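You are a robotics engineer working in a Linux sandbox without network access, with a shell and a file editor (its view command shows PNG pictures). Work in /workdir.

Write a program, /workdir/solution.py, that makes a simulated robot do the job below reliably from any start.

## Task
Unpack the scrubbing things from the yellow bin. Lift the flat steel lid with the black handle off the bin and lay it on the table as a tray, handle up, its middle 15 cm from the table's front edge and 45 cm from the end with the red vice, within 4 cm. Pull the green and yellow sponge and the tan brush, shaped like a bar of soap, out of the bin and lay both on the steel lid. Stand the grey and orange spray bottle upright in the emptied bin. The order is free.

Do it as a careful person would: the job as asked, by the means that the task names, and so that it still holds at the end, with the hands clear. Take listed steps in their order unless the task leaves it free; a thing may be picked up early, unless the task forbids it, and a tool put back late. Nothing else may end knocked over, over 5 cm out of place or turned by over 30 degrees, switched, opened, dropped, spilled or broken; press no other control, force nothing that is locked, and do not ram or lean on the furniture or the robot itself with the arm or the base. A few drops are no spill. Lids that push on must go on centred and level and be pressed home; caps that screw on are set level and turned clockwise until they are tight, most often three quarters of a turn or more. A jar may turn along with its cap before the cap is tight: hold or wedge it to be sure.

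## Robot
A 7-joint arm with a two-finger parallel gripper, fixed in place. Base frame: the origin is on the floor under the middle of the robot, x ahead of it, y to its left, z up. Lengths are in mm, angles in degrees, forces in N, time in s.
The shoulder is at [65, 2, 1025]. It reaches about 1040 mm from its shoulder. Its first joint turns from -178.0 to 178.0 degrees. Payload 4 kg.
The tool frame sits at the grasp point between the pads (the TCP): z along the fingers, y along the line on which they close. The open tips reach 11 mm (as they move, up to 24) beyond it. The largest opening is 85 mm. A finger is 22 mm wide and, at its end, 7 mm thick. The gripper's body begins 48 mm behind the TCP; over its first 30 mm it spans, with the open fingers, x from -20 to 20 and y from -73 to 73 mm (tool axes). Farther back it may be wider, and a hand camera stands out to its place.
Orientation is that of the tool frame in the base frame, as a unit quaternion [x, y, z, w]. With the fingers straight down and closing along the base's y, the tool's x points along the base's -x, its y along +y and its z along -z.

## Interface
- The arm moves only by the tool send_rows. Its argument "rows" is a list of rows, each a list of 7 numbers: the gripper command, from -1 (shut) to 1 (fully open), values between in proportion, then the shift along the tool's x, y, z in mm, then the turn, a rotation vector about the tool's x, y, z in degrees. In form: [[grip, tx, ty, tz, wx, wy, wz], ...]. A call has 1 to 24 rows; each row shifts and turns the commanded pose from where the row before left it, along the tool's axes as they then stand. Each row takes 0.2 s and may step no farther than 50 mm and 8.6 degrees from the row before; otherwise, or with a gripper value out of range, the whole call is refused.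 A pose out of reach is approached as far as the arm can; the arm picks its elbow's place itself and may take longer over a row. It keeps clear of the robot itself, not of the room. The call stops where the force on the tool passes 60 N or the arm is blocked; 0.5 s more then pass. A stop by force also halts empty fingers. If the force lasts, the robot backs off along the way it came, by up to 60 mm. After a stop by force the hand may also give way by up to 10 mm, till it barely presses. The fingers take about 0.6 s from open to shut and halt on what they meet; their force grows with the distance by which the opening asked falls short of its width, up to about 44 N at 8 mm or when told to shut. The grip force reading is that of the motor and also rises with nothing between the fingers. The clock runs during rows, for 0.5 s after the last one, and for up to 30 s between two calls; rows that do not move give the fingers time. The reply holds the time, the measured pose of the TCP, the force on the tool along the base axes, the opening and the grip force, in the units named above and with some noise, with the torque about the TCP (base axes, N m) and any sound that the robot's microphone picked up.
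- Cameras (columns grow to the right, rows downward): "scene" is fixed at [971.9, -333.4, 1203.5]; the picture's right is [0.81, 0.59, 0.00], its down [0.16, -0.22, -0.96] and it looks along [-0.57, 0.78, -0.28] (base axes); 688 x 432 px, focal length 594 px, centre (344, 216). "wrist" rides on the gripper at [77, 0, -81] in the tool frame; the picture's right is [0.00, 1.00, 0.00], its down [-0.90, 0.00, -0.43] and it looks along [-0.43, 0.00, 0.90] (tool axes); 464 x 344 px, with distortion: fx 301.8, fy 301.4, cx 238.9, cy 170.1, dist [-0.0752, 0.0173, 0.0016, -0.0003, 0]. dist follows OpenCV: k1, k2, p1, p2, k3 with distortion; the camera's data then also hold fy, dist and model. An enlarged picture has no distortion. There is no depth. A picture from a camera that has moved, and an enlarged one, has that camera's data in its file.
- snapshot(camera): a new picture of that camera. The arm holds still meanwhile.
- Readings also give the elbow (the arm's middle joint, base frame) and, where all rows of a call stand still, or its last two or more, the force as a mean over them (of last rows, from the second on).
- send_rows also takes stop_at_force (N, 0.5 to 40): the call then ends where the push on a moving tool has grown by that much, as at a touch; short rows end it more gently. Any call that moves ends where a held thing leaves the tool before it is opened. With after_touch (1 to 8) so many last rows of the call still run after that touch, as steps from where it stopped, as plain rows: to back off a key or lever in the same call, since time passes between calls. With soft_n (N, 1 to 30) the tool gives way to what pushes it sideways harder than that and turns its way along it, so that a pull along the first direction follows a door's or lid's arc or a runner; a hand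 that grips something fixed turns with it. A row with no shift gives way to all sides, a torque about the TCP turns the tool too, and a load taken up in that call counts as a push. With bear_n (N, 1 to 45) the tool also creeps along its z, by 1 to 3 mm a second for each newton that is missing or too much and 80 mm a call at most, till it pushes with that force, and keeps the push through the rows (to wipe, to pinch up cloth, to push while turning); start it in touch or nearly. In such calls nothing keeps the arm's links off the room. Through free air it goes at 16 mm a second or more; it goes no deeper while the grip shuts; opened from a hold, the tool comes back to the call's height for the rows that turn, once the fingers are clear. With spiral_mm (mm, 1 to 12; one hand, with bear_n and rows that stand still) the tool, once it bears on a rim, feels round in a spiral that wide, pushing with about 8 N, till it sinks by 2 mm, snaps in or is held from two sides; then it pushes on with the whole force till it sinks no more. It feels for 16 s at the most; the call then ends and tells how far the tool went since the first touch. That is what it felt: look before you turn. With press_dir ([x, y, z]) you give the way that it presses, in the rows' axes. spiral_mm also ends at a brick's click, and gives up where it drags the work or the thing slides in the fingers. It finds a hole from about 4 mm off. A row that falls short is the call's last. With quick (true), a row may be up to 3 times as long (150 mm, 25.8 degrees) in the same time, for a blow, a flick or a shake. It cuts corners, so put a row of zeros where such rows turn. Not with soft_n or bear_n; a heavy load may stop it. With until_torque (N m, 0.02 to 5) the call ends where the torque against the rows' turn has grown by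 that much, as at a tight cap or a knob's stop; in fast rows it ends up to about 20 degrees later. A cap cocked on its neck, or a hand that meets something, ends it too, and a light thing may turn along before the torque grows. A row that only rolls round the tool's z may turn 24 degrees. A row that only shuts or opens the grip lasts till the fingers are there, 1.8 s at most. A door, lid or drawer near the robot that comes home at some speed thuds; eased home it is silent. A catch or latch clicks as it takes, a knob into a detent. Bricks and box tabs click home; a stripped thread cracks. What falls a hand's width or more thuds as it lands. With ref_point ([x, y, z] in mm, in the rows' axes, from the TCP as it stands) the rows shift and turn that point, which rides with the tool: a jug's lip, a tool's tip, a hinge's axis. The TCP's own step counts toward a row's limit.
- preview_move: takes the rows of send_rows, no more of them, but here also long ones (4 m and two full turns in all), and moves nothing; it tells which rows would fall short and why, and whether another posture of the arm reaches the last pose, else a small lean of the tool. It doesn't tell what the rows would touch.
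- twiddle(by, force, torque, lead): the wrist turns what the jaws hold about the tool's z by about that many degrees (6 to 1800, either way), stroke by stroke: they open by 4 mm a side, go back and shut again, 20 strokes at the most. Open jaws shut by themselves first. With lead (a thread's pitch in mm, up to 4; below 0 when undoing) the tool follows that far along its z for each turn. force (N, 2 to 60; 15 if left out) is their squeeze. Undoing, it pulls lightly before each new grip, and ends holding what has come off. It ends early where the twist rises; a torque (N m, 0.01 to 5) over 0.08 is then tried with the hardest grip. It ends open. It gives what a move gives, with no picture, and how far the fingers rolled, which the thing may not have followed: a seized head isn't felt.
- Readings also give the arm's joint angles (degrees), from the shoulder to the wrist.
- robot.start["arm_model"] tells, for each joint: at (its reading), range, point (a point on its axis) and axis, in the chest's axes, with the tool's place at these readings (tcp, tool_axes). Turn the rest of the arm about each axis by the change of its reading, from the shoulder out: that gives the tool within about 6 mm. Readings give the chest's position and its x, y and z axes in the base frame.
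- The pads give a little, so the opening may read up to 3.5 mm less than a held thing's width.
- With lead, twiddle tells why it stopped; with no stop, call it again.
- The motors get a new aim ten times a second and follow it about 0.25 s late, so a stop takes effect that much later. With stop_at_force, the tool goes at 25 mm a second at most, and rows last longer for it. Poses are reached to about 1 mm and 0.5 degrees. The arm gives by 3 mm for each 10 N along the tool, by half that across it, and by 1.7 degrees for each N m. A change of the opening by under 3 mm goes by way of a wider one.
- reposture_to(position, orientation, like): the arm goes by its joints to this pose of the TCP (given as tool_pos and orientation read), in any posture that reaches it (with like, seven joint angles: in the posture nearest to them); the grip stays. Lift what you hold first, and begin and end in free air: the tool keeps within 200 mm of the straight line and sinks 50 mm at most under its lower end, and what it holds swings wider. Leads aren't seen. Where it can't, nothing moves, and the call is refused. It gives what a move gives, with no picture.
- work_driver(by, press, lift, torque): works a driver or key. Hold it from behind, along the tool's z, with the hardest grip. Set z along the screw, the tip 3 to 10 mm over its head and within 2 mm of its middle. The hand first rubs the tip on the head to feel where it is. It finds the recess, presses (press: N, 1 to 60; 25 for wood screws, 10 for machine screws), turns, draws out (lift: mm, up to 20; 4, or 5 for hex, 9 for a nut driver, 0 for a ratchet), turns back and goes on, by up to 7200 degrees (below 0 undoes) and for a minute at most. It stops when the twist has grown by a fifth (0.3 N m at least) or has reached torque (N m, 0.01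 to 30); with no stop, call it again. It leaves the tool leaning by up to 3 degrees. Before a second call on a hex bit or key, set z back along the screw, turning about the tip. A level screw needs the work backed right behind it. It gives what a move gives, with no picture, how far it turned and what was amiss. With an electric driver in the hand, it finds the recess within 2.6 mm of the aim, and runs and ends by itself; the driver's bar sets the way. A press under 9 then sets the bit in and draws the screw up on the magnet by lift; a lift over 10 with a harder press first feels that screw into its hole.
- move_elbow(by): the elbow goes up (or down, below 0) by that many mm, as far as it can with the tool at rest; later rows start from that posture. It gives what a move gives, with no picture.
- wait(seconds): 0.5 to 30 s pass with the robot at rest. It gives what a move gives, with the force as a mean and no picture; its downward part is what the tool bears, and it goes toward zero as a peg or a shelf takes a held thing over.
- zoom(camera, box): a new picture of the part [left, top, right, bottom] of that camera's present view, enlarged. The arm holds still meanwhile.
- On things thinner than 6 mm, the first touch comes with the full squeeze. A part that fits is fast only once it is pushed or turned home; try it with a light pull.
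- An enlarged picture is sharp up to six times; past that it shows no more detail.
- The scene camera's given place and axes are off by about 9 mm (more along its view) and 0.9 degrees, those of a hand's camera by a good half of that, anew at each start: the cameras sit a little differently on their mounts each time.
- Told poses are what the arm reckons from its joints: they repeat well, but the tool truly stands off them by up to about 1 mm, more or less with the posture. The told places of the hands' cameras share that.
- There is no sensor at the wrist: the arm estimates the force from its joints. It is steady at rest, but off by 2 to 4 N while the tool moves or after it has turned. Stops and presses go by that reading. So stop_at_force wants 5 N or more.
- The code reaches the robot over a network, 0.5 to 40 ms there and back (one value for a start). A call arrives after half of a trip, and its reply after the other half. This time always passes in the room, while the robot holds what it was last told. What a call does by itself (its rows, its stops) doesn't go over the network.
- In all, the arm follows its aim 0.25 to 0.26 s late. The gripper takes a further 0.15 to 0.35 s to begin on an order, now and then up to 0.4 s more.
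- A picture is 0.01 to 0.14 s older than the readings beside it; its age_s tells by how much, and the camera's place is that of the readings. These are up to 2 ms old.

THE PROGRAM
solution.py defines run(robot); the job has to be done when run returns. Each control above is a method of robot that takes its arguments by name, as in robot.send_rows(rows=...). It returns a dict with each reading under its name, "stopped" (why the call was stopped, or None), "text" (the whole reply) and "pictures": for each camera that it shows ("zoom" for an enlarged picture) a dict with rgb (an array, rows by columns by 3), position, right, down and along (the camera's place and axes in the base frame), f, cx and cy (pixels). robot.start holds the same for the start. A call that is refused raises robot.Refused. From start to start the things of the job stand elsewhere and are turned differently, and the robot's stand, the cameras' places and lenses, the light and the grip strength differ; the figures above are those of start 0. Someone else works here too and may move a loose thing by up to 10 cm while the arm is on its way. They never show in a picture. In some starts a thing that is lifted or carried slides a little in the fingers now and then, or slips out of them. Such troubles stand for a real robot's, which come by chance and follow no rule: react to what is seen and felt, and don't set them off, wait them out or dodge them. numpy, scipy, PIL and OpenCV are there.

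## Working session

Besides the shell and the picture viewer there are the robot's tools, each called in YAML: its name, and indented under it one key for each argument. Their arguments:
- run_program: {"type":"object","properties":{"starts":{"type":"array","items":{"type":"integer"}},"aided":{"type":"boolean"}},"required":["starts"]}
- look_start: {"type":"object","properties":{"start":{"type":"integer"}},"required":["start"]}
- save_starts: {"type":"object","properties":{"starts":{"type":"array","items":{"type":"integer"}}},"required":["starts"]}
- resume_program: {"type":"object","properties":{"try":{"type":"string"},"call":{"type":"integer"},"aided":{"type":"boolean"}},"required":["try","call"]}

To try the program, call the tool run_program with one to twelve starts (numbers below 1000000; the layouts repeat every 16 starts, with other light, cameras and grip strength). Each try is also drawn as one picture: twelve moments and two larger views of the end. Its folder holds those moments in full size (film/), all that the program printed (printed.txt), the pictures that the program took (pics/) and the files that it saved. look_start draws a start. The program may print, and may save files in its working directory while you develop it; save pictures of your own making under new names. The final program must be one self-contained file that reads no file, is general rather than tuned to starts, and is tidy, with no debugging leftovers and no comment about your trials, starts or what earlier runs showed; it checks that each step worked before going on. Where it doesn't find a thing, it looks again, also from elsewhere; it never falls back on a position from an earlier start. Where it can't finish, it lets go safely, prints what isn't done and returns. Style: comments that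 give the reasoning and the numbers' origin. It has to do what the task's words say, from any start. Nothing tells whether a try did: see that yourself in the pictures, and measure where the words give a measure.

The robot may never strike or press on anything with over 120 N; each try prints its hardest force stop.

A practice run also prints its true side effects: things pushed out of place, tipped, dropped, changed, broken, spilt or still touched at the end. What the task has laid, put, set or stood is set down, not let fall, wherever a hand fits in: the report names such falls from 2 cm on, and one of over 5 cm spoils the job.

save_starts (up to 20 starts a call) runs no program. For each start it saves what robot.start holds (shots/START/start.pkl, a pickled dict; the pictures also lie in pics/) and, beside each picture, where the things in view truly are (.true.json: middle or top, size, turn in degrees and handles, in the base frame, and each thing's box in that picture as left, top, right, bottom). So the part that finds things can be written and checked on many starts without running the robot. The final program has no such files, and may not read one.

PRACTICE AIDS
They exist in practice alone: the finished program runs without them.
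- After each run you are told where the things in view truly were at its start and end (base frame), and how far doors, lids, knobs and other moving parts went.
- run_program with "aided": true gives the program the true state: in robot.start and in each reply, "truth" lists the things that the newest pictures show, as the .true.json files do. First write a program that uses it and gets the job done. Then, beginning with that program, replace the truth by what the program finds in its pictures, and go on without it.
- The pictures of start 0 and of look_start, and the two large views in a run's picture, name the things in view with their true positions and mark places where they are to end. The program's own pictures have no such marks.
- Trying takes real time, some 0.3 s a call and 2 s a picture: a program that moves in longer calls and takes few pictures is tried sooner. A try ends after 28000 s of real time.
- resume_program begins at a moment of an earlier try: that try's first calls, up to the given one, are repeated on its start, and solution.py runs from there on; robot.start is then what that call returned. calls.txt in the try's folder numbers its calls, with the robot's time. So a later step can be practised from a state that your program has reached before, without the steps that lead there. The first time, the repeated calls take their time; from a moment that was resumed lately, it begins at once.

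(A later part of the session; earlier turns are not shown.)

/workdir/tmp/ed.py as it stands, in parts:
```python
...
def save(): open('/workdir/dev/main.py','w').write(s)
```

run_program:
  starts: [2008,2009,2010,2011,2012,2013,2014,2015,2016,2017,2018,2019]

```text
start 2008: the program ran to its end; ended at 423 s after 162 calls; force stops 0; side effects: none; picture: runs/032_start2008/film.png
truly, at the start (base frame, mm): bath lid middle [509.0, 270.0, 901.0], turned -34.0 degrees; sponge middle [558.0, 236.0, 780.0]; parts brush middle [476.0, 292.0, 781.0], turned -34.0 degrees; degreaser spray middle [814.0, 70.0, 872.0], turned 161.0 degrees; degreaser spray trigger middle [843.0, 60.0, 940.0], turned to -0.0 degrees (shut 0.0, open 20.0)
truly, at the end (base frame, mm): bath lid middle [226.0, 617.0, 776.0], turned -45.0 degrees; table front strip top [516.0, 304.0, 760.0], turned -45.0 degrees; sponge middle [146.0, 663.0, 782.0]; parts brush middle [261.0, 655.0, 783.0], turned -45.0 degrees; degreaser spray middle [527.0, 257.0, 876.0], turned 146.0 degrees; motor bin top [521.0, 261.0, 764.0], turned 56.0 degrees; degreaser spray trigger middle [553.0, 240.0, 944.0], turned to -0.0 degrees (shut 0.0, open 20.0); parts bin middle [521.0, 261.0, 822.0], turned 56.0 degrees
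truly, parts that move: degreaser spray trigger turns from 0 (shut) to 20 (open) degrees: -0 at the start, -0 to -0 on the way, -0 at the end; pinion turns from 0 (shut) to 360 (open) degrees: -0 at the start, -0 to -0 on the way, -0 at the end; hollow-ended pulley turns from 0 (shut) to 360 (open) degrees: 0 at the start, 0 to 0 on the way, 0 at the end; pinion turns from 0 (shut) to 360 (open) degrees: -0 at the start, -0 to -0 on the way, -0 at the end; pinion turns from 0 (shut) to 360 (open) degrees: -0 at the start, -0 to -0 on the way, -0 at the end; pinion turns from 0 (shut) to 360 (open) degrees: -0 at the start, -0 to -0 on the way, -0 at the end; motor bell turns from 0 (shut) to 360 (open) degrees: 0.1 at the start, 0.1 to 0.1 on the way, 0.1 at the end; large flanged pulley turns from 0 (shut) to 360 (open) degrees: 0 at the start, 0 to 0 on the way, 0 at the end
Done: the lid is on the table with the brush and the sponge on it, and the bottle stands in the bin.

start 2009: the program ran to its end; ended at 401 s after 159 calls; force stops 0; side effects: none; picture: runs/032_start2009/film.png
truly, at the start (base frame, mm): bath lid middle [393.0, 340.0, 901.0], turned -39.0 degrees; sponge middle [440.0, 302.0, 780.0]; parts brush middle [362.0, 365.0, 781.0], turned -39.0 degrees; degreaser spray middle [611.0, 59.0, 872.0], turned 143.0 degrees; degreaser spray trigger middle [635.0, 40.0, 940.0], turned to -0.0 degrees (shut 0.0, open 20.0)
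truly, at the end (base frame, mm): bath lid middle [152.0, 626.0, 776.0], turned -45.0 degrees; sponge middle [195.0, 545.0, 782.0]; parts brush middle [187.0, 661.0, 783.0], turned -45.0 degrees; degreaser spray middle [413.0, 328.0, 876.0], turned 140.0 degrees; motor bin top [405.0, 330.0, 764.0], turned 51.0 degrees; degreaser spray trigger middle [436.0, 309.0, 944.0], turned to -0.0 degrees (shut 0.0, open 20.0); parts bin middle [405.0, 330.0, 822.0], turned 51.0 degrees
truly, parts that move: degreaser spray trigger turns from 0 (shut) to 20 (open) degrees: -0 at the start, -0 to -0 on the way, -0 at the end; hollow-ended pulley turns from 0 (shut) to 360 (open) degrees: 0 at the start, 0 to 0 on the way, 0 at the end; pinion turns from 0 (shut) to 360 (open) degrees: -0 at the start, -0 to -0 on the way, -0 at the end; pinion turns from 0 (shut) to 360 (open) degrees: -0 at the start, -0 to -0 on the way, -0 at the end; pinion turns from 0 (shut) to 360 (open) degrees: -0 at the start, -0 to -0 on the way, -0 at the end; motor bell turns from 0 (shut) to 360 (open) degrees: 0.1 at the start, 0.1 to 0.1 on the way, 0.1 at the end; brass gear turns from 0 (shut) to 360 (open) degrees: 0 at the start, 0 to 0 on the way, 0 at the end; large flanged pulley turns from 0 (shut) to 360 (open) degrees: 0 at the start, 0 to 0 on the way, 0 at the end
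Done: the lid is on the table with the brush and the sponge on it, and the bottle stands in the bin.

start 2010: the program ran to its end; ended at 397 s after 158 calls; force stops 0; side effects: none; picture: runs/032_start2010/film.png
truly, at the start (base frame, mm): bath lid middle [369.0, 404.0, 901.0], turned -19.0 degrees; sponge middle [426.0, 384.0, 780.0]; parts brush middle [331.0, 417.0, 781.0], turned -19.0 degrees; degreaser spray middle [627.0, 230.0, 872.0], turned -141.0 degrees; degreaser spray trigger middle [651.0, 250.0, 940.0], turned to -0.0 degrees (shut 0.0, open 20.0); parts bin middle [383.0, 399.0, 822.0], turned 71.0 degrees
truly, at the end (base frame, mm): bath lid middle [153.0, 690.0, 776.0], turned -44.0 degrees; sponge middle [200.0, 609.0, 782.0]; parts brush middle [200.0, 716.0, 783.0], turned -45.0 degrees; degreaser spray middle [386.0, 410.0, 876.0], turned -110.0 degrees; motor bin top [383.0, 399.0, 764.0], turned 71.0 degrees; degreaser spray trigger middle [396.0, 439.0, 944.0], turned to -0.0 degrees (shut 0.0, open 20.0); parts bin middle [383.0, 399.0, 822.0], turned 71.0 degrees
truly, parts that move: degreaser spray trigger turns from 0 (shut) to 20 (open) degrees: -0 at the start, -0 to -0 on the way, -0 at the end; hollow-ended pulley turns from 0 (shut) to 360 (open) degrees: 0 at the start, 0 to 0 on the way, 0 at the end; pinion turns from 0 (shut) to 360 (open) degrees: -0 at the start, -0 to -0 on the way, -0 at the end; pinion turns from 0 (shut) to 360 (open) degrees: -0 at the start, -0 to -0 on the way, -0 at the end; pinion turns from 0 (shut) to 360 (open) degrees: -0 at the start, -0 to -0 on the way, -0 at the end; motor bell turns from 0 (shut) to 360 (open) degrees: 0.1 at the start, 0.1 to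 0.1 on the way, 0.1 at the end; large flanged pulley turns from 0 (shut) to 360 (open) degrees: 0 at the start, 0 to 0 on the way, 0 at the end; vice jaw slides from 0 (shut) to 80 (open) mm: 0 at the start, 0 to 0 on the way, 0 at the end
Done: the lid is on the table with the brush and the sponge on it, and the bottle stands in the bin.

start 2011: the program ran to its end; ended at 412 s after 156 calls; force stops 0; side effects: none; picture: runs/032_start2011/film.png
truly, at the start (base frame, mm): bath lid middle [434.0, 280.0, 901.0], turned 142.0 degrees; sponge middle [386.0, 317.0, 780.0]; parts brush middle [466.0, 256.0, 781.0], turned 142.0 degrees; degreaser spray middle [663.0, 159.0, 872.0], turned -53.0 degrees; degreaser spray trigger middle [645.0, 184.0, 940.0], turned to -0.0 degrees (shut 0.0, open 20.0); parts bin middle [422.0, 289.0, 822.0], turned -128.0 degrees
truly, at the end (base frame, mm): bath lid middle [117.0, 651.0, 776.0], turned 135.0 degrees; table front strip top [410.0, 340.0, 760.0], turned -45.0 degrees; sponge middle [159.0, 568.0, 782.0]; parts brush middle [150.0, 687.0, 783.0], turned -45.0 degrees; degreaser spray middle [416.0, 297.0, 876.0], turned -38.0 degrees; degreaser spray trigger middle [392.0, 316.0, 944.0], turned to -0.0 degrees (shut 0.0, open 20.0); parts bin middle [422.0, 289.0, 822.0], turned -128.0 degrees
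truly, parts that move: degreaser spray trigger turns from 0 (shut) to 20 (open) degrees: -0 at the start, -0 to -0 on the way, -0 at the end; hollow-ended pulley turns from 0 (shut) to 360 (open) degrees: 0 at the start, 0 to 0 on the way, 0 at the end; pinion turns from 0 (shut) to 360 (open) degrees: -0 at the start, -0 to -0 on the way, -0 at the end; pinion turns from 0 (shut) to 360 (open) degrees: -0 at the start, -0 to -0 on the way, -0 at the end; pinion turns from 0 (shut) to 360 (open) degrees: -0 at the start, -0 to -0 on the way, -0 at the end; pinion turns from 0 (shut) to 360 (open) degrees: -0 at the start, -0 to -0 on the way, -0 at the end; motor bell turns from 0 (shut) to 360 (open) degrees: 0.1 at the start, 0.1 to 0.1 on the way, 0.1 at the end; large flanged pulley turns from 0 (shut) to 360 (open) degrees: 0 at the start, 0 to 0 on the way, 0 at the end
Done: the lid is on the table with the brush and the sponge on it, and the bottle stands in the bin.

start 2012: the program ran to its end; ended at 503 s after 189 calls; force stops 0; side effects: none; picture: runs/032_start2012/film.png
truly, at the start (base frame, mm): bath lid middle [387.0, 334.0, 901.0], turned 142.0 degrees; sponge middle [340.0, 371.0, 780.0]; parts brush middle [419.0, 309.0, 781.0], turned 142.0 degrees; degreaser spray middle [580.0, 64.0, 872.0], turned 147.0 degrees; parts bin middle [375.0, 343.0, 822.0], turned -128.0 degrees
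truly, at the end (base frame, mm): bath lid middle [198.0, 585.0, 776.0], turned 134.0 degrees; table front strip top [481.0, 269.0, 760.0], turned -45.0 degrees; sponge middle [119.0, 631.0, 782.0]; parts brush middle [237.0, 622.0, 783.0], turned 134.0 degrees; degreaser spray middle [378.0, 340.0, 876.0], turned 141.0 degrees; degreaser spray trigger middle [402.0, 321.0, 944.0], turned to -0.0 degrees (shut 0.0, open 20.0); parts bin middle [375.0, 343.0, 822.0], turned -128.0 degrees
truly, parts that move: degreaser spray trigger turns from 0 (shut) to 20 (open) degrees: -0 at the start, -0 to -0 on the way, -0 at the end; hollow-ended pulley turns from 0 (shut) to 360 (open) degrees: 0 at the start, 0 to 0 on the way, 0 at the end; pinion turns from 0 (shut) to 360 (open) degrees: -0 at the start, -0 to -0 on the way, -0 at the end; brass gear turns from 0 (shut) to 360 (open) degrees: 0 at the start, 0 to 0 on the way, 0 at the end; motor bell turns from 0 (shut) to 360 (open) degrees: 0.1 at the start, 0.1 to 0.1 on the way, 0.1 at the end; large flanged pulley turns from 0 (shut) to 360 (open) degrees: 0 at the start, 0 to 0 on the way, 0 at the end; vice jaw slides from 0 (shut) to 80 (open) mm: 0 at the start, 0 to 0 on the way, 0 at the end; parts scale tare button slides from 0 (shut) to 2 (open) mm: -0 at the start, -0 to -0 on the way, -0 at the end
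Looking again: the bottle left the fingers.
Done: the lid is on the table with the brush and the sponge on it, and the bottle stands in the bin.

start 2013: the program ran to its end; ended at 399 s after 157 calls; force stops 0; side effects: none; picture: runs/032_start2013/film.png
truly, at the start (base frame, mm): bath lid middle [425.0, 480.0, 901.0], turned -48.0 degrees; table front strip top [445.0, 375.0, 760.0], turned -45.0 degrees; sponge middle [465.0, 436.0, 780.0]; parts brush middle [398.0, 510.0, 781.0], turned -48.0 degrees; degreaser spray middle [674.0, 182.0, 872.0], turned -164.0 degrees; parts bin middle [435.0, 469.0, 822.0], turned 42.0 degrees
truly, at the end (base frame, mm): bath lid middle [166.0, 684.0, 776.0], turned -45.0 degrees; table front strip top [445.0, 375.0, 760.0], turned -45.0 degrees; sponge middle [212.0, 603.0, 782.0]; parts brush middle [203.0, 722.0, 783.0], turned -45.0 degrees; degreaser spray middle [444.0, 476.0, 876.0], turned -138.0 degrees; motor bin top [435.0, 469.0, 764.0], turned 42.0 degrees; degreaser spray trigger middle [467.0, 496.0, 944.0], turned to -0.0 degrees (shut 0.0, open 20.0); parts bin middle [435.0, 469.0, 822.0], turned 42.0 degrees; brushed motor middle [498.0, 596.0, 779.0], turned 136.0 degrees; brushless motor middle [475.0, 663.0, 775.0], turned -138.0 degrees; motor bell middle [464.0, 676.0, 774.0], turned to 0.1 degrees (shut 0.0, open 360.0); hollow-ended pulley middle [593.0, 521.0, 790.0], turned to 0.0 degrees (shut 0.0, open 360.0)
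truly, parts that move: degreaser spray trigger turns from 0 (shut) to 20 (open) degrees: -0 at the start, -0 to -0 on the way, -0 at the end; hollow-ended pulley turns from 0 (shut) to 360 (open) degrees: 0 at the start, 0 to 0 on the way, 0 at the end; pinion turns from 0 (shut) to 360 (open) degrees: -0 at the start, -0 to -0 on the way, -0 at the end; brass gear turns from 0 (shut) to 360 (open) degrees: 0 at the start, 0 to 0 on the way, 0 at the end; motor bell turns from 0 (shut) to 360 (open) degrees: 0.1 at the start, 0.1 to 0.1 on the way, 0.1 at the end; large flanged pulley turns from 0 (shut) to 360 (open) degrees: 0 at the start, 0 to 0 on the way, 0 at the end; vice jaw slides from 0 (shut) to 80 (open) mm: 0 at the start, 0 to 0 on the way, 0 at the end; pinion turns from 0 (shut) to 360 (open) degrees: -0 at the start, -0 to -0 on the way, -0 at the end
Done: the lid is on the table with the brush and the sponge on it, and the bottle stands in the bin.

start 2014: the program ran to its end; ended at 424 s after 160 calls; force stops 0; side effects: none; picture: runs/032_start2014/film.png
truly, at the start (base frame, mm): bath lid middle [363.0, 408.0, 901.0], turned 162.0 degrees; sponge middle [306.0, 427.0, 780.0]; parts brush middle [401.0, 395.0, 781.0], turned 162.0 degrees; degreaser spray middle [599.0, 123.0, 872.0], turned -143.0 degrees; parts bin middle [348.0, 412.0, 822.0], turned -108.0 degrees; degreaser spray trigger middle [623.0, 142.0, 940.0], turned to -0.0 degrees (shut 0.0, open 20.0)
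truly, at the end (base frame, mm): bath lid middle [124.0, 655.0, 776.0], turned 135.0 degrees; table front strip top [410.0, 340.0, 760.0], turned -45.0 degrees; sponge middle [170.0, 575.0, 782.0]; parts brush middle [160.0, 693.0, 783.0], turned -45.0 degrees; degreaser spray middle [350.0, 423.0, 876.0], turned -108.0 degrees; degreaser spray trigger middle [360.0, 452.0, 944.0], turned to -0.0 degrees (shut 0.0, open 20.0); parts bin middle [348.0, 412.0, 822.0], turned -108.0 degrees; phase wire middle [415.0, 600.0, 767.0]; phase wire middle [412.0, 603.0, 766.0]; phase wire middle [408.0, 606.0, 765.0]; brushed motor middle [462.0, 561.0, 779.0], turned 136.0 degrees
truly, parts that move: degreaser spray trigger turns from 0 (shut) to 20 (open) degrees: -0 at the start, -0 to -0 on the way, -0 at the end; hollow-ended pulley turns from 0 (shut) to 360 (open) degrees: 0 at the start, 0 to 0 on the way, 0 at the end; pinion turns from 0 (shut) to 360 (open) degrees: -0 at the start, -0 to -0 on the way, -0 at the end; brass gear turns from 0 (shut) to 360 (open) degrees: 0 at the start, 0 to 0 on the way, 0 at the end; pinion turns from 0 (shut) to 360 (open) degrees: -0 at the start, -0 to -0 on the way, -0 at the end; pinion turns from 0 (shut) to 360 (open) degrees: -0 at the start, -0 to -0 on the way, -0 at the end; motor bell turns from 0 (shut) to 360 (open) degrees: 0.1 at the start, 0.1 to 0.1 on the way, 0.1 at the end; large flanged pulley turns from 0 (shut) to 360 (open) degrees: 0 at the start, 0 to 0 on the way, 0 at the end
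Done: the lid is on the table with the brush and the sponge on it, and the bottle stands in the bin.

start 2015: the program ran to its end; ended at 400 s after 155 calls; force stops 0; side effects: none; picture: runs/032_start2015/film.png
truly, at the start (base frame, mm): bath lid middle [395.0, 503.0, 901.0], turned -36.0 degrees; table front strip top [445.0, 375.0, 760.0], turned -45.0 degrees; sponge middle [444.0, 467.0, 780.0]; parts brush middle [362.0, 526.0, 781.0], turned -36.0 degrees; degreaser spray middle [493.0, 218.0, 872.0], turned 61.0 degrees; degreaser spray trigger middle [478.0, 191.0, 940.0], turned to -0.0 degrees (shut 0.0, open 20.0)
truly, at the end (base frame, mm): bath lid middle [161.0, 687.0, 776.0], turned -45.0 degrees; table front strip top [445.0, 375.0, 760.0], turned -45.0 degrees; sponge middle [244.0, 644.0, 782.0]; degreaser spray middle [417.0, 498.0, 876.0], turned -156.0 degrees; degreaser spray trigger middle [445.0, 511.0, 944.0], turned to -0.0 degrees (shut 0.0, open 20.0); parts bin middle [407.0, 494.0, 822.0], turned 54.0 degrees; brushed motor middle [498.0, 596.0, 779.0], turned 136.0 degrees; brushless motor middle [475.0, 663.0, 775.0], turned -138.0 degrees
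truly, parts that move: degreaser spray trigger turns from 0 (shut) to 20 (open) degrees: -0 at the start, -0 to -0 on the way, -0 at the end; hollow-ended pulley turns from 0 (shut) to 360 (open) degrees: 0 at the start, 0 to 0 on the way, 0 at the end; pinion turns from 0 (shut) to 360 (open) degrees: -0 at the start, -0 to -0 on the way, -0 at the end; brass gear turns from 0 (shut) to 360 (open) degrees: 0 at the start, 0 to 0 on the way, 0 at the end; motor bell turns from 0 (shut) to 360 (open) degrees: 0.1 at the start, 0.1 to 0.1 on the way, 0.1 at the end; large flanged pulley turns from 0 (shut) to 360 (open) degrees: 0 at the start, 0 to 0 on the way, 0 at the end; vice jaw slides from 0 (shut) to 80 (open) mm: 0 at the start, 0 to 0 on the way, 0 at the end; vice screw bar turns from 0 (shut) to 200 (open) degrees: 0 at the start, 0 to 0 on the way, 0 at the end
Done: the lid is on the table with the brush and the sponge on it, and the bottle stands in the bin.

start 2016: the program ran to its end; ended at 406 s after 158 calls; force stops 0; side effects: none; picture: runs/032_start2016/film.png
truly, at the start (base frame, mm): bath lid middle [469.0, 413.0, 901.0], turned -56.0 degrees; sponge middle [503.0, 363.0, 780.0]; parts brush middle [447.0, 446.0, 781.0], turned -56.0 degrees; degreaser spray middle [779.0, 207.0, 872.0], turned 163.0 degrees
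truly, at the end (base frame, mm): bath lid middle [234.0, 687.0, 776.0], turned 135.0 degrees; sponge middle [316.0, 642.0, 782.0]; parts brush middle [199.0, 647.0, 783.0], turned -45.0 degrees; degreaser spray middle [485.0, 403.0, 876.0], turned -146.0 degrees; degreaser spray trigger middle [511.0, 420.0, 944.0], turned to -0.0 degrees (shut 0.0, open 20.0); parts bin middle [478.0, 400.0, 822.0], turned 34.0 degrees
truly, parts that move: degreaser spray trigger turns from 0 (shut) to 20 (open) degrees: -0 at the start, -0 to -0 on the way, -0 at the end; hollow-ended pulley turns from 0 (shut) to 360 (open) degrees: 0 at the start, 0 to 0 on the way, 0 at the end; pinion turns from 0 (shut) to 360 (open) degrees: -0 at the start, -0 to -0 on the way, -0 at the end; motor bell turns from 0 (shut) to 360 (open) degrees: 0.1 at the start, 0.1 to 0.1 on the way, 0.1 at the end; large flanged pulley turns from 0 (shut) to 360 (open) degrees: 0 at the start, 0 to 0 on the way, 0 at the end; vice jaw slides from 0 (shut) to 80 (open) mm: 0 at the start, 0 to 0 on the way, 0 at the end; tester power key slides from 0 (shut) to 2 (open) mm: -0 at the start, -0 to -0 on the way, -0 at the end; pinion turns from 0 (shut) to 360 (open) degrees: -0 at the start, -0 to -0 on the way, -0 at the end
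Done: the lid is on the table with the brush and the sponge on it, and the bottle stands in the bin.

start 2017: the program ran to its end; ended at 383 s after 156 calls; force stops 0; side effects: none; picture: runs/032_start2017/film.png
truly, at the start (base frame, mm): bath lid middle [318.0, 466.0, 901.0], turned -137.0 degrees; table front strip top [445.0, 304.0, 760.0], turned -45.0 degrees; degreaser spray middle [562.0, 306.0, 872.0], turned 11.0 degrees; degreaser spray trigger middle [532.0, 300.0, 940.0], turned to -0.0 degrees (shut 0.0, open 20.0); parts bin middle [307.0, 456.0, 822.0], turned -47.0 degrees
truly, at the end (base frame, mm): bath lid middle [155.0, 629.0, 776.0], turned -45.0 degrees; table front strip top [445.0, 304.0, 760.0], turned -45.0 degrees; sponge middle [84.0, 647.0, 782.0]; parts brush middle [191.0, 667.0, 783.0], turned 135.0 degrees; degreaser spray middle [301.0, 450.0, 876.0], turned 42.0 degrees; degreaser spray trigger middle [278.0, 430.0, 944.0], turned to -0.0 degrees (shut 0.0, open 20.0); parts bin middle [307.0, 456.0, 822.0], turned -47.0 degrees
truly, parts that move: degreaser spray trigger turns from 0 (shut) to 20 (open) degrees: -0 at the start, -0 to -0 on the way, -0 at the end; pinion turns from 0 (shut) to 360 (open) degrees: -0 at the start, -0 to -0 on the way, -0 at the end; motor bell turns from 0 (shut) to 360 (open) degrees: 0.1 at the start, 0.1 to 0.1 on the way, 0.1 at the end; brass gear turns from 0 (shut) to 360 (open) degrees: 0 at the start, 0 to 0 on the way, 0 at the end; large flanged pulley turns from 0 (shut) to 360 (open) degrees: 0 at the start, 0 to 0 on the way, 0 at the end; hollow-ended pulley turns from 0 (shut) to 360 (open) degrees: 0 at the start, 0 to 0 on the way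, 0 at the end; vice jaw slides from 0 (shut) to 80 (open) mm: 0 at the start, 0 to 0 on the way, 0 at the end; pinion turns from 0 (shut) to 360 (open) degrees: -0 at the start, -0 to -0 on the way, -0 at the end
Done: the lid is on the table with the brush and the sponge on it, and the bottle stands in the bin.

start 2018: the program ran to its end; ended at 375 s after 151 calls; force stops 0; side effects: none; picture: runs/032_start2018/film.png
truly, at the start (base frame, mm): bath lid middle [459.0, 362.0, 901.0], turned -139.0 degrees; sponge middle [414.0, 322.0, 780.0]; degreaser spray middle [596.0, 273.0, 872.0], turned -175.0 degrees; degreaser spray trigger middle [627.0, 276.0, 940.0], turned to -0.0 degrees (shut 0.0, open 20.0); parts bin middle [447.0, 352.0, 822.0], turned -49.0 degrees
truly, at the end (base frame, mm): bath lid middle [192.0, 655.0, 776.0], turned -45.0 degrees; sponge middle [239.0, 576.0, 782.0]; parts brush middle [229.0, 694.0, 783.0], turned -44.0 degrees; degreaser spray middle [454.0, 358.0, 876.0], turned -138.0 degrees; degreaser spray trigger middle [477.0, 379.0, 944.0], turned to -0.0 degrees (shut 0.0, open 20.0); parts bin middle [447.0, 352.0, 822.0], turned -49.0 degrees
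truly, parts that move: degreaser spray trigger turns from 0 (shut) to 20 (open) degrees: -0 at the start, -0 to -0 on the way, -0 at the end; hollow-ended pulley turns from 0 (shut) to 360 (open) degrees: 0 at the start, 0 to 0 on the way, 0 at the end; pinion turns from 0 (shut) to 360 (open) degrees: -0 at the start, -0 to -0 on the way, -0 at the end; pinion turns from 0 (shut) to 360 (open) degrees: -0 at the start, -0 to -0 on the way, -0 at the end; pinion turns from 0 (shut) to 360 (open) degrees: -0 at the start, -0 to -0 on the way, -0 at the end; pinion turns from 0 (shut) to 360 (open) degrees: -0 at the start, -0 to -0 on the way, -0 at the end; brass gear turns from 0 (shut) to 360 (open) degrees: 0 at the start, 0 to 0 on the way, 0 at the end; motor bell turns from 0 (shut) to 360 (open) degrees: 0.1 at the start, 0.1 to 0.1 on the way, 0.1 at the end
Done: the lid is on the table with the brush and the sponge on it, and the bottle stands in the bin.

start 2019: the program ran to its end; ended at 413 s after 158 calls; force stops 0; side effects: none; picture: runs/032_start2019/film.png
truly, at the start (base frame, mm): bath lid middle [535.0, 384.0, 901.0], turned 137.0 degrees; table front strip top [516.0, 304.0, 760.0], turned -45.0 degrees; sponge middle [491.0, 424.0, 780.0]; parts brush middle [564.0, 356.0, 781.0], turned 137.0 degrees; degreaser spray middle [751.0, 57.0, 872.0], turned -135.0 degrees
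truly, at the end (base frame, mm): bath lid middle [225.0, 617.0, 776.0], turned 135.0 degrees; table front strip top [516.0, 304.0, 760.0], turned -45.0 degrees; sponge middle [140.0, 663.0, 782.0]; parts brush middle [260.0, 656.0, 783.0], turned -44.0 degrees; degreaser spray middle [530.0, 405.0, 876.0], turned -132.0 degrees; degreaser spray trigger middle [551.0, 427.0, 944.0], turned to -0.0 degrees (shut 0.0, open 20.0); parts bin middle [524.0, 394.0, 822.0], turned -133.0 degrees; brushed motor middle [569.0, 525.0, 779.0], turned 136.0 degrees; phase wire middle [521.0, 564.0, 767.0]; phase wire middle [518.0, 567.0, 766.0]; phase wire middle [514.0, 571.0, 765.0]; brushless motor middle [546.0, 592.0, 775.0], turned -138.0 degrees; motor bell middle [535.0, 605.0, 774.0], turned to 0.1 degrees (shut 0.0, open 360.0); six-pin plug middle [571.0, 586.0, 764.0], turned 16.0 degrees; five-way motor plug middle [656.0, 421.0, 764.0], turned 32.0 degrees
truly, parts that move: degreaser spray trigger turns from 0 (shut) to 20 (open) degrees: -0 at the start, -0 to -0 on the way, -0 at the end; hollow-ended pulley turns from 0 (shut) to 360 (open) degrees: 0 at the start, 0 to 0 on the way, 0 at the end; pinion turns from 0 (shut) to 360 (open) degrees: -0 at the start, -0 to -0 on the way, -0 at the end; pinion turns from 0 (shut) to 360 (open) degrees: -0 at the start, -0 to -0 on the way, -0 at the end; pinion turns from 0 (shut) to 360 (open) degrees: -0 at the start, -0 to -0 on the way, -0 at the end; brass gear turns from 0 (shut) to 360 (open) degrees: 0 at the start, 0 to 0 on the way, 0 at the end; pinion turns from 0 (shut) to 360 (open) degrees: -0 at the start, -0 to -0 on the way, -0 at the end; motor bell turns from 0 (shut) to 360 (open) degrees: 0.1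 at the start, 0.1 to 0.1 on the way, 0.1 at the end
Done: the lid is on the table with the brush and the sponge on it, and the bottle stands in the bin.
```

View /workdir/runs/032_start2015/film.png

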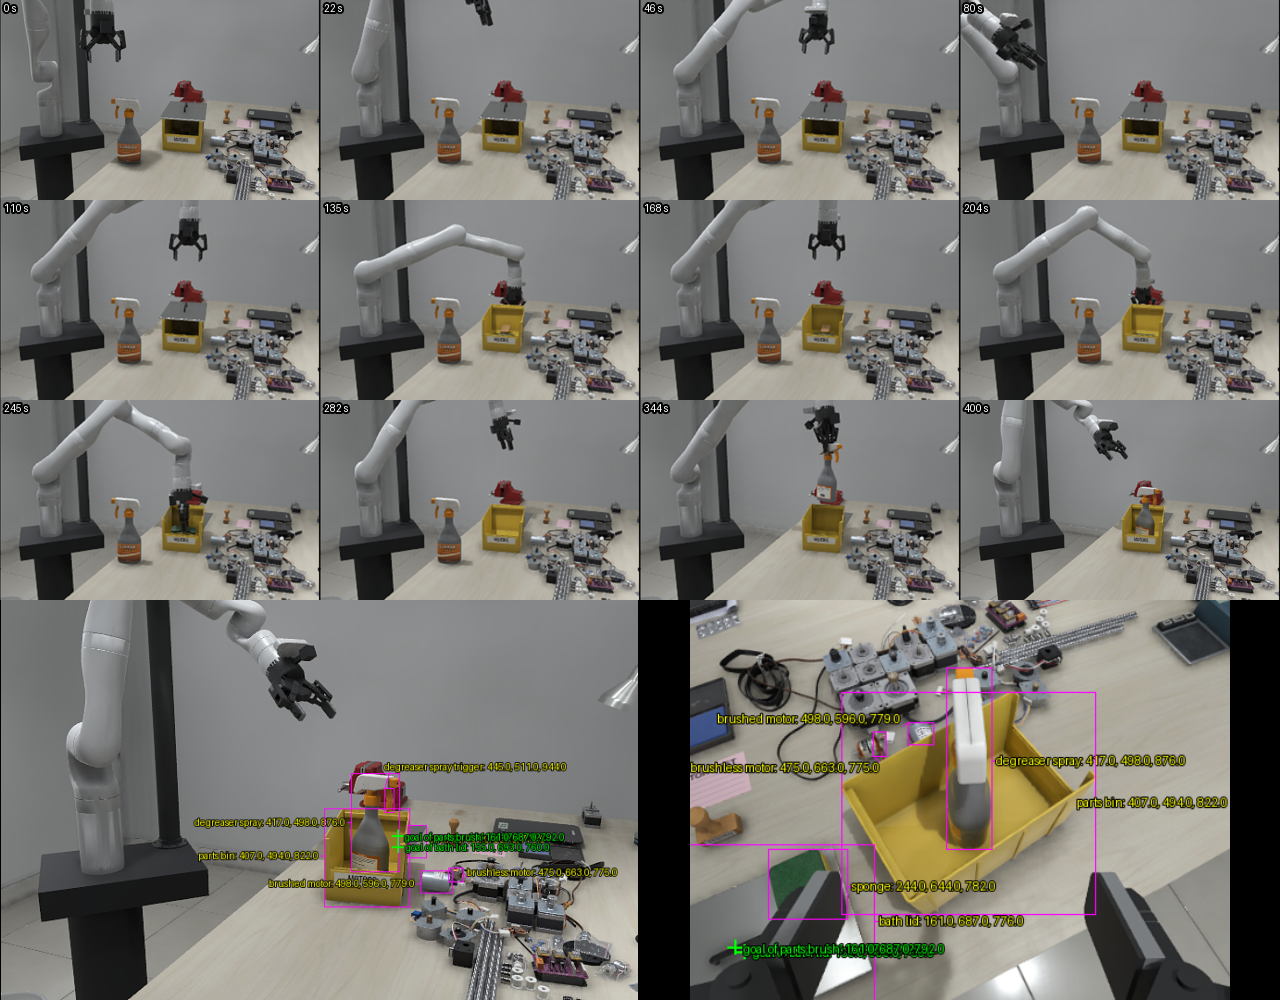

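View /workdir/runs/032_start2012/film.png

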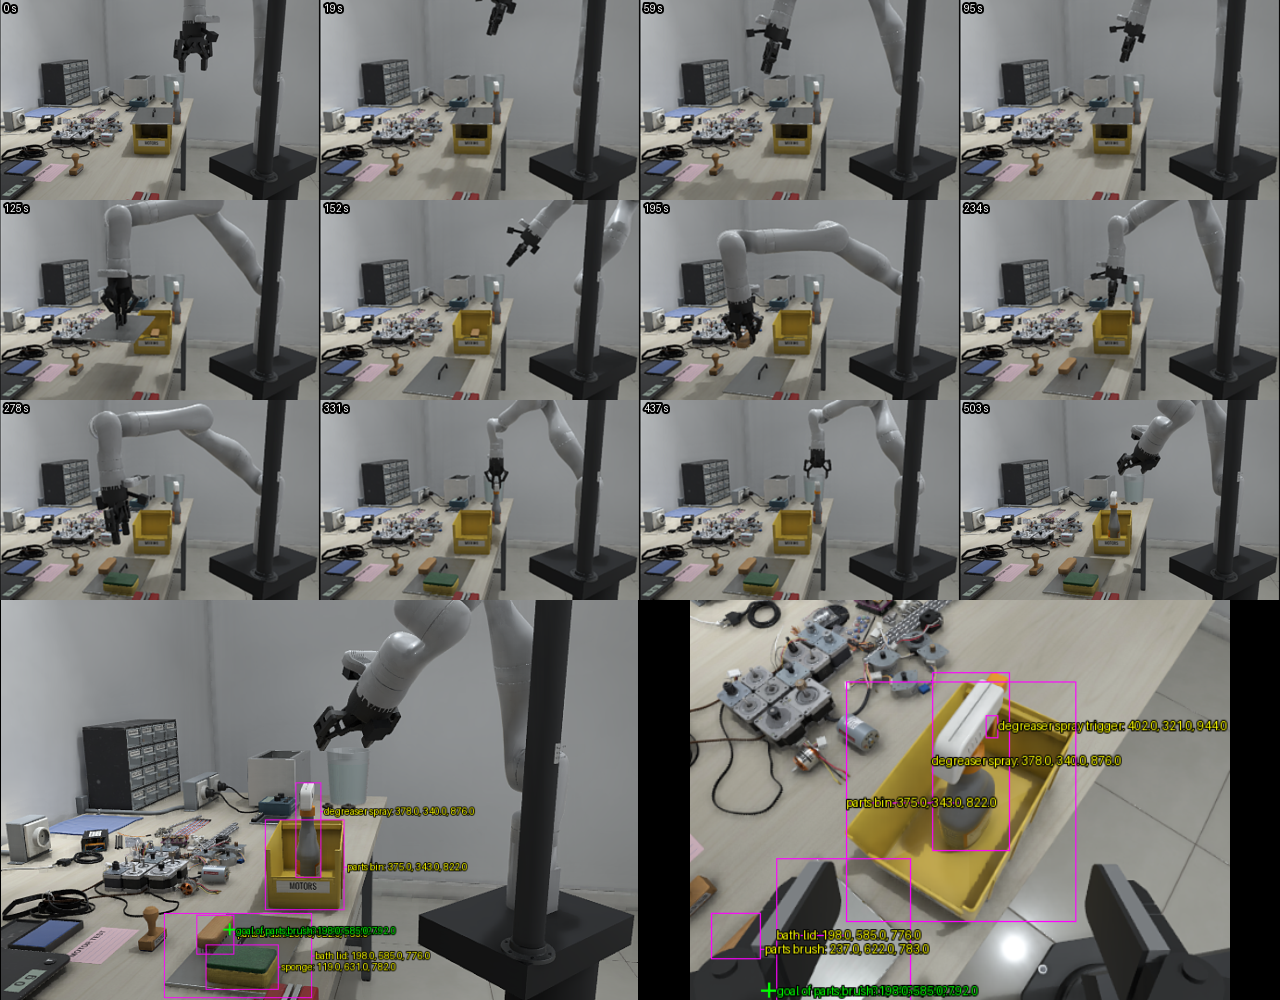

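```bash
cd /workdir && ls runs/032_start2015 runs/032_start2015/film; ls runs/032_start2015/pics | tail -12; cat runs/032_start2012/printed.txt; ls runs/032_start2012/pics | wc -l
```

```text
runs/032_start2015:
calls.txt
film
film.png
pics
printed.txt
solution.py

runs/032_start2015/film:
00_0s.png
01_22s.png
02_46s.png
03_80s.png
04_110s.png
05_135s.png
06_168s.png
07_204s.png
08_245s.png
09_282s.png
10_344s.png
11_400s.png
173_wrist.json
173_wrist.png
174_wrist.json
174_wrist.png
176_wrist.json
176_wrist.png
178_wrist.json
178_wrist.png
181_wrist.json
181_wrist.png
185_wrist.json
185_wrist.png
Looking again: the bottle left the fingers.
Done: the lid is on the table with the brush and the sponge on it, and the bottle stands in the bin.
126
```

```bash
cd /workdir && python3 - <<'EOF'
import glob, numpy as np
from PIL import Image
fs=sorted(glob.glob('runs/032_start2015/pics/*_wrist.png'))[-8:]
print(fs)
ims=[np.array(Image.open(f).convert('RGB')) for f in fs]
Image.fromarray(np.vstack([np.hstack(ims[:4]),np.hstack(ims[4:])])).save('tmp/m2015.png')
G={0:(226,693),1:(155,622),7:(155,622),9:(155,622),2:(191,658),6:(191,658),3:(226,622),8:(226,622),4:(261,658),5:(261,658),10:(155,693),13:(155,693),15:(155,693),11:(120,658),14:(120,658),12:(191,587)}
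R={2008:((226,617),(146,663),(261,655)),2009:((152,626),(195,545),(187,661)),2010:((153,690),(200,609),(200,716)),2011:((117,651),(159,568),(150,687)),2012:((198,585),(119,631),(237,622)),2013:((166,684),(212,603),(203,722)),2014:((124,655),(170,575),(160,693)),2015:((161,687),(244,644),None),2016:((234,687),(316,642),(199,647)),2017:((155,629),(84,647),(191,667)),2018:((192,655),(239,576),(229,694)),2019:((225,617),(140,663),(260,656))}
u=np.array([1,-1])/2**.5; v=np.array([1,1])/2**.5
for s,(l,a,b) in R.items():
    l=np.array(l); loc=lambda p: p and (round((p-l)@u),round((p-l)@v))
    print(s,'lid off %.0f mm'%np.linalg.norm(l-G[s%16]),'sponge',loc(a),'brush',loc(b))
EOF
```

```text
['runs/032_start2015/pics/162_wrist.png', 'runs/032_start2015/pics/172_wrist.png', 'runs/032_start2015/pics/173_wrist.png', 'runs/032_start2015/pics/174_wrist.png', 'runs/032_start2015/pics/176_wrist.png', 'runs/032_start2015/pics/178_wrist.png', 'runs/032_start2015/pics/181_wrist.png', 'runs/032_start2015/pics/185_wrist.png']
2008 lid off 5 mm sponge (-89, -24) brush (-2, 52)
2009 lid off 5 mm sponge (88, -27) brush (0, 49)
2010 lid off 4 mm sponge (91, -24) brush (15, 52)
2011 lid off 8 mm sponge (88, -29) brush (-2, 49)
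2012 lid off 7 mm sponge (-88, -23) brush (1, 54)
2013 lid off 14 mm sponge (90, -25) brush (-1, 53)
2014 lid off 5 mm sponge (89, -24) brush (-1, 52)
2015 lid off 8 mm sponge (89, 28) brush None
2016 lid off 10 mm sponge (90, 26) brush (4, -53)
2017 lid off 7 mm sponge (-63, -37) brush (-1, 52)
2018 lid off 3 mm sponge (89, -23) brush (-1, 54)
2019 lid off 5 mm sponge (-93, -28) brush (-3, 52)
```

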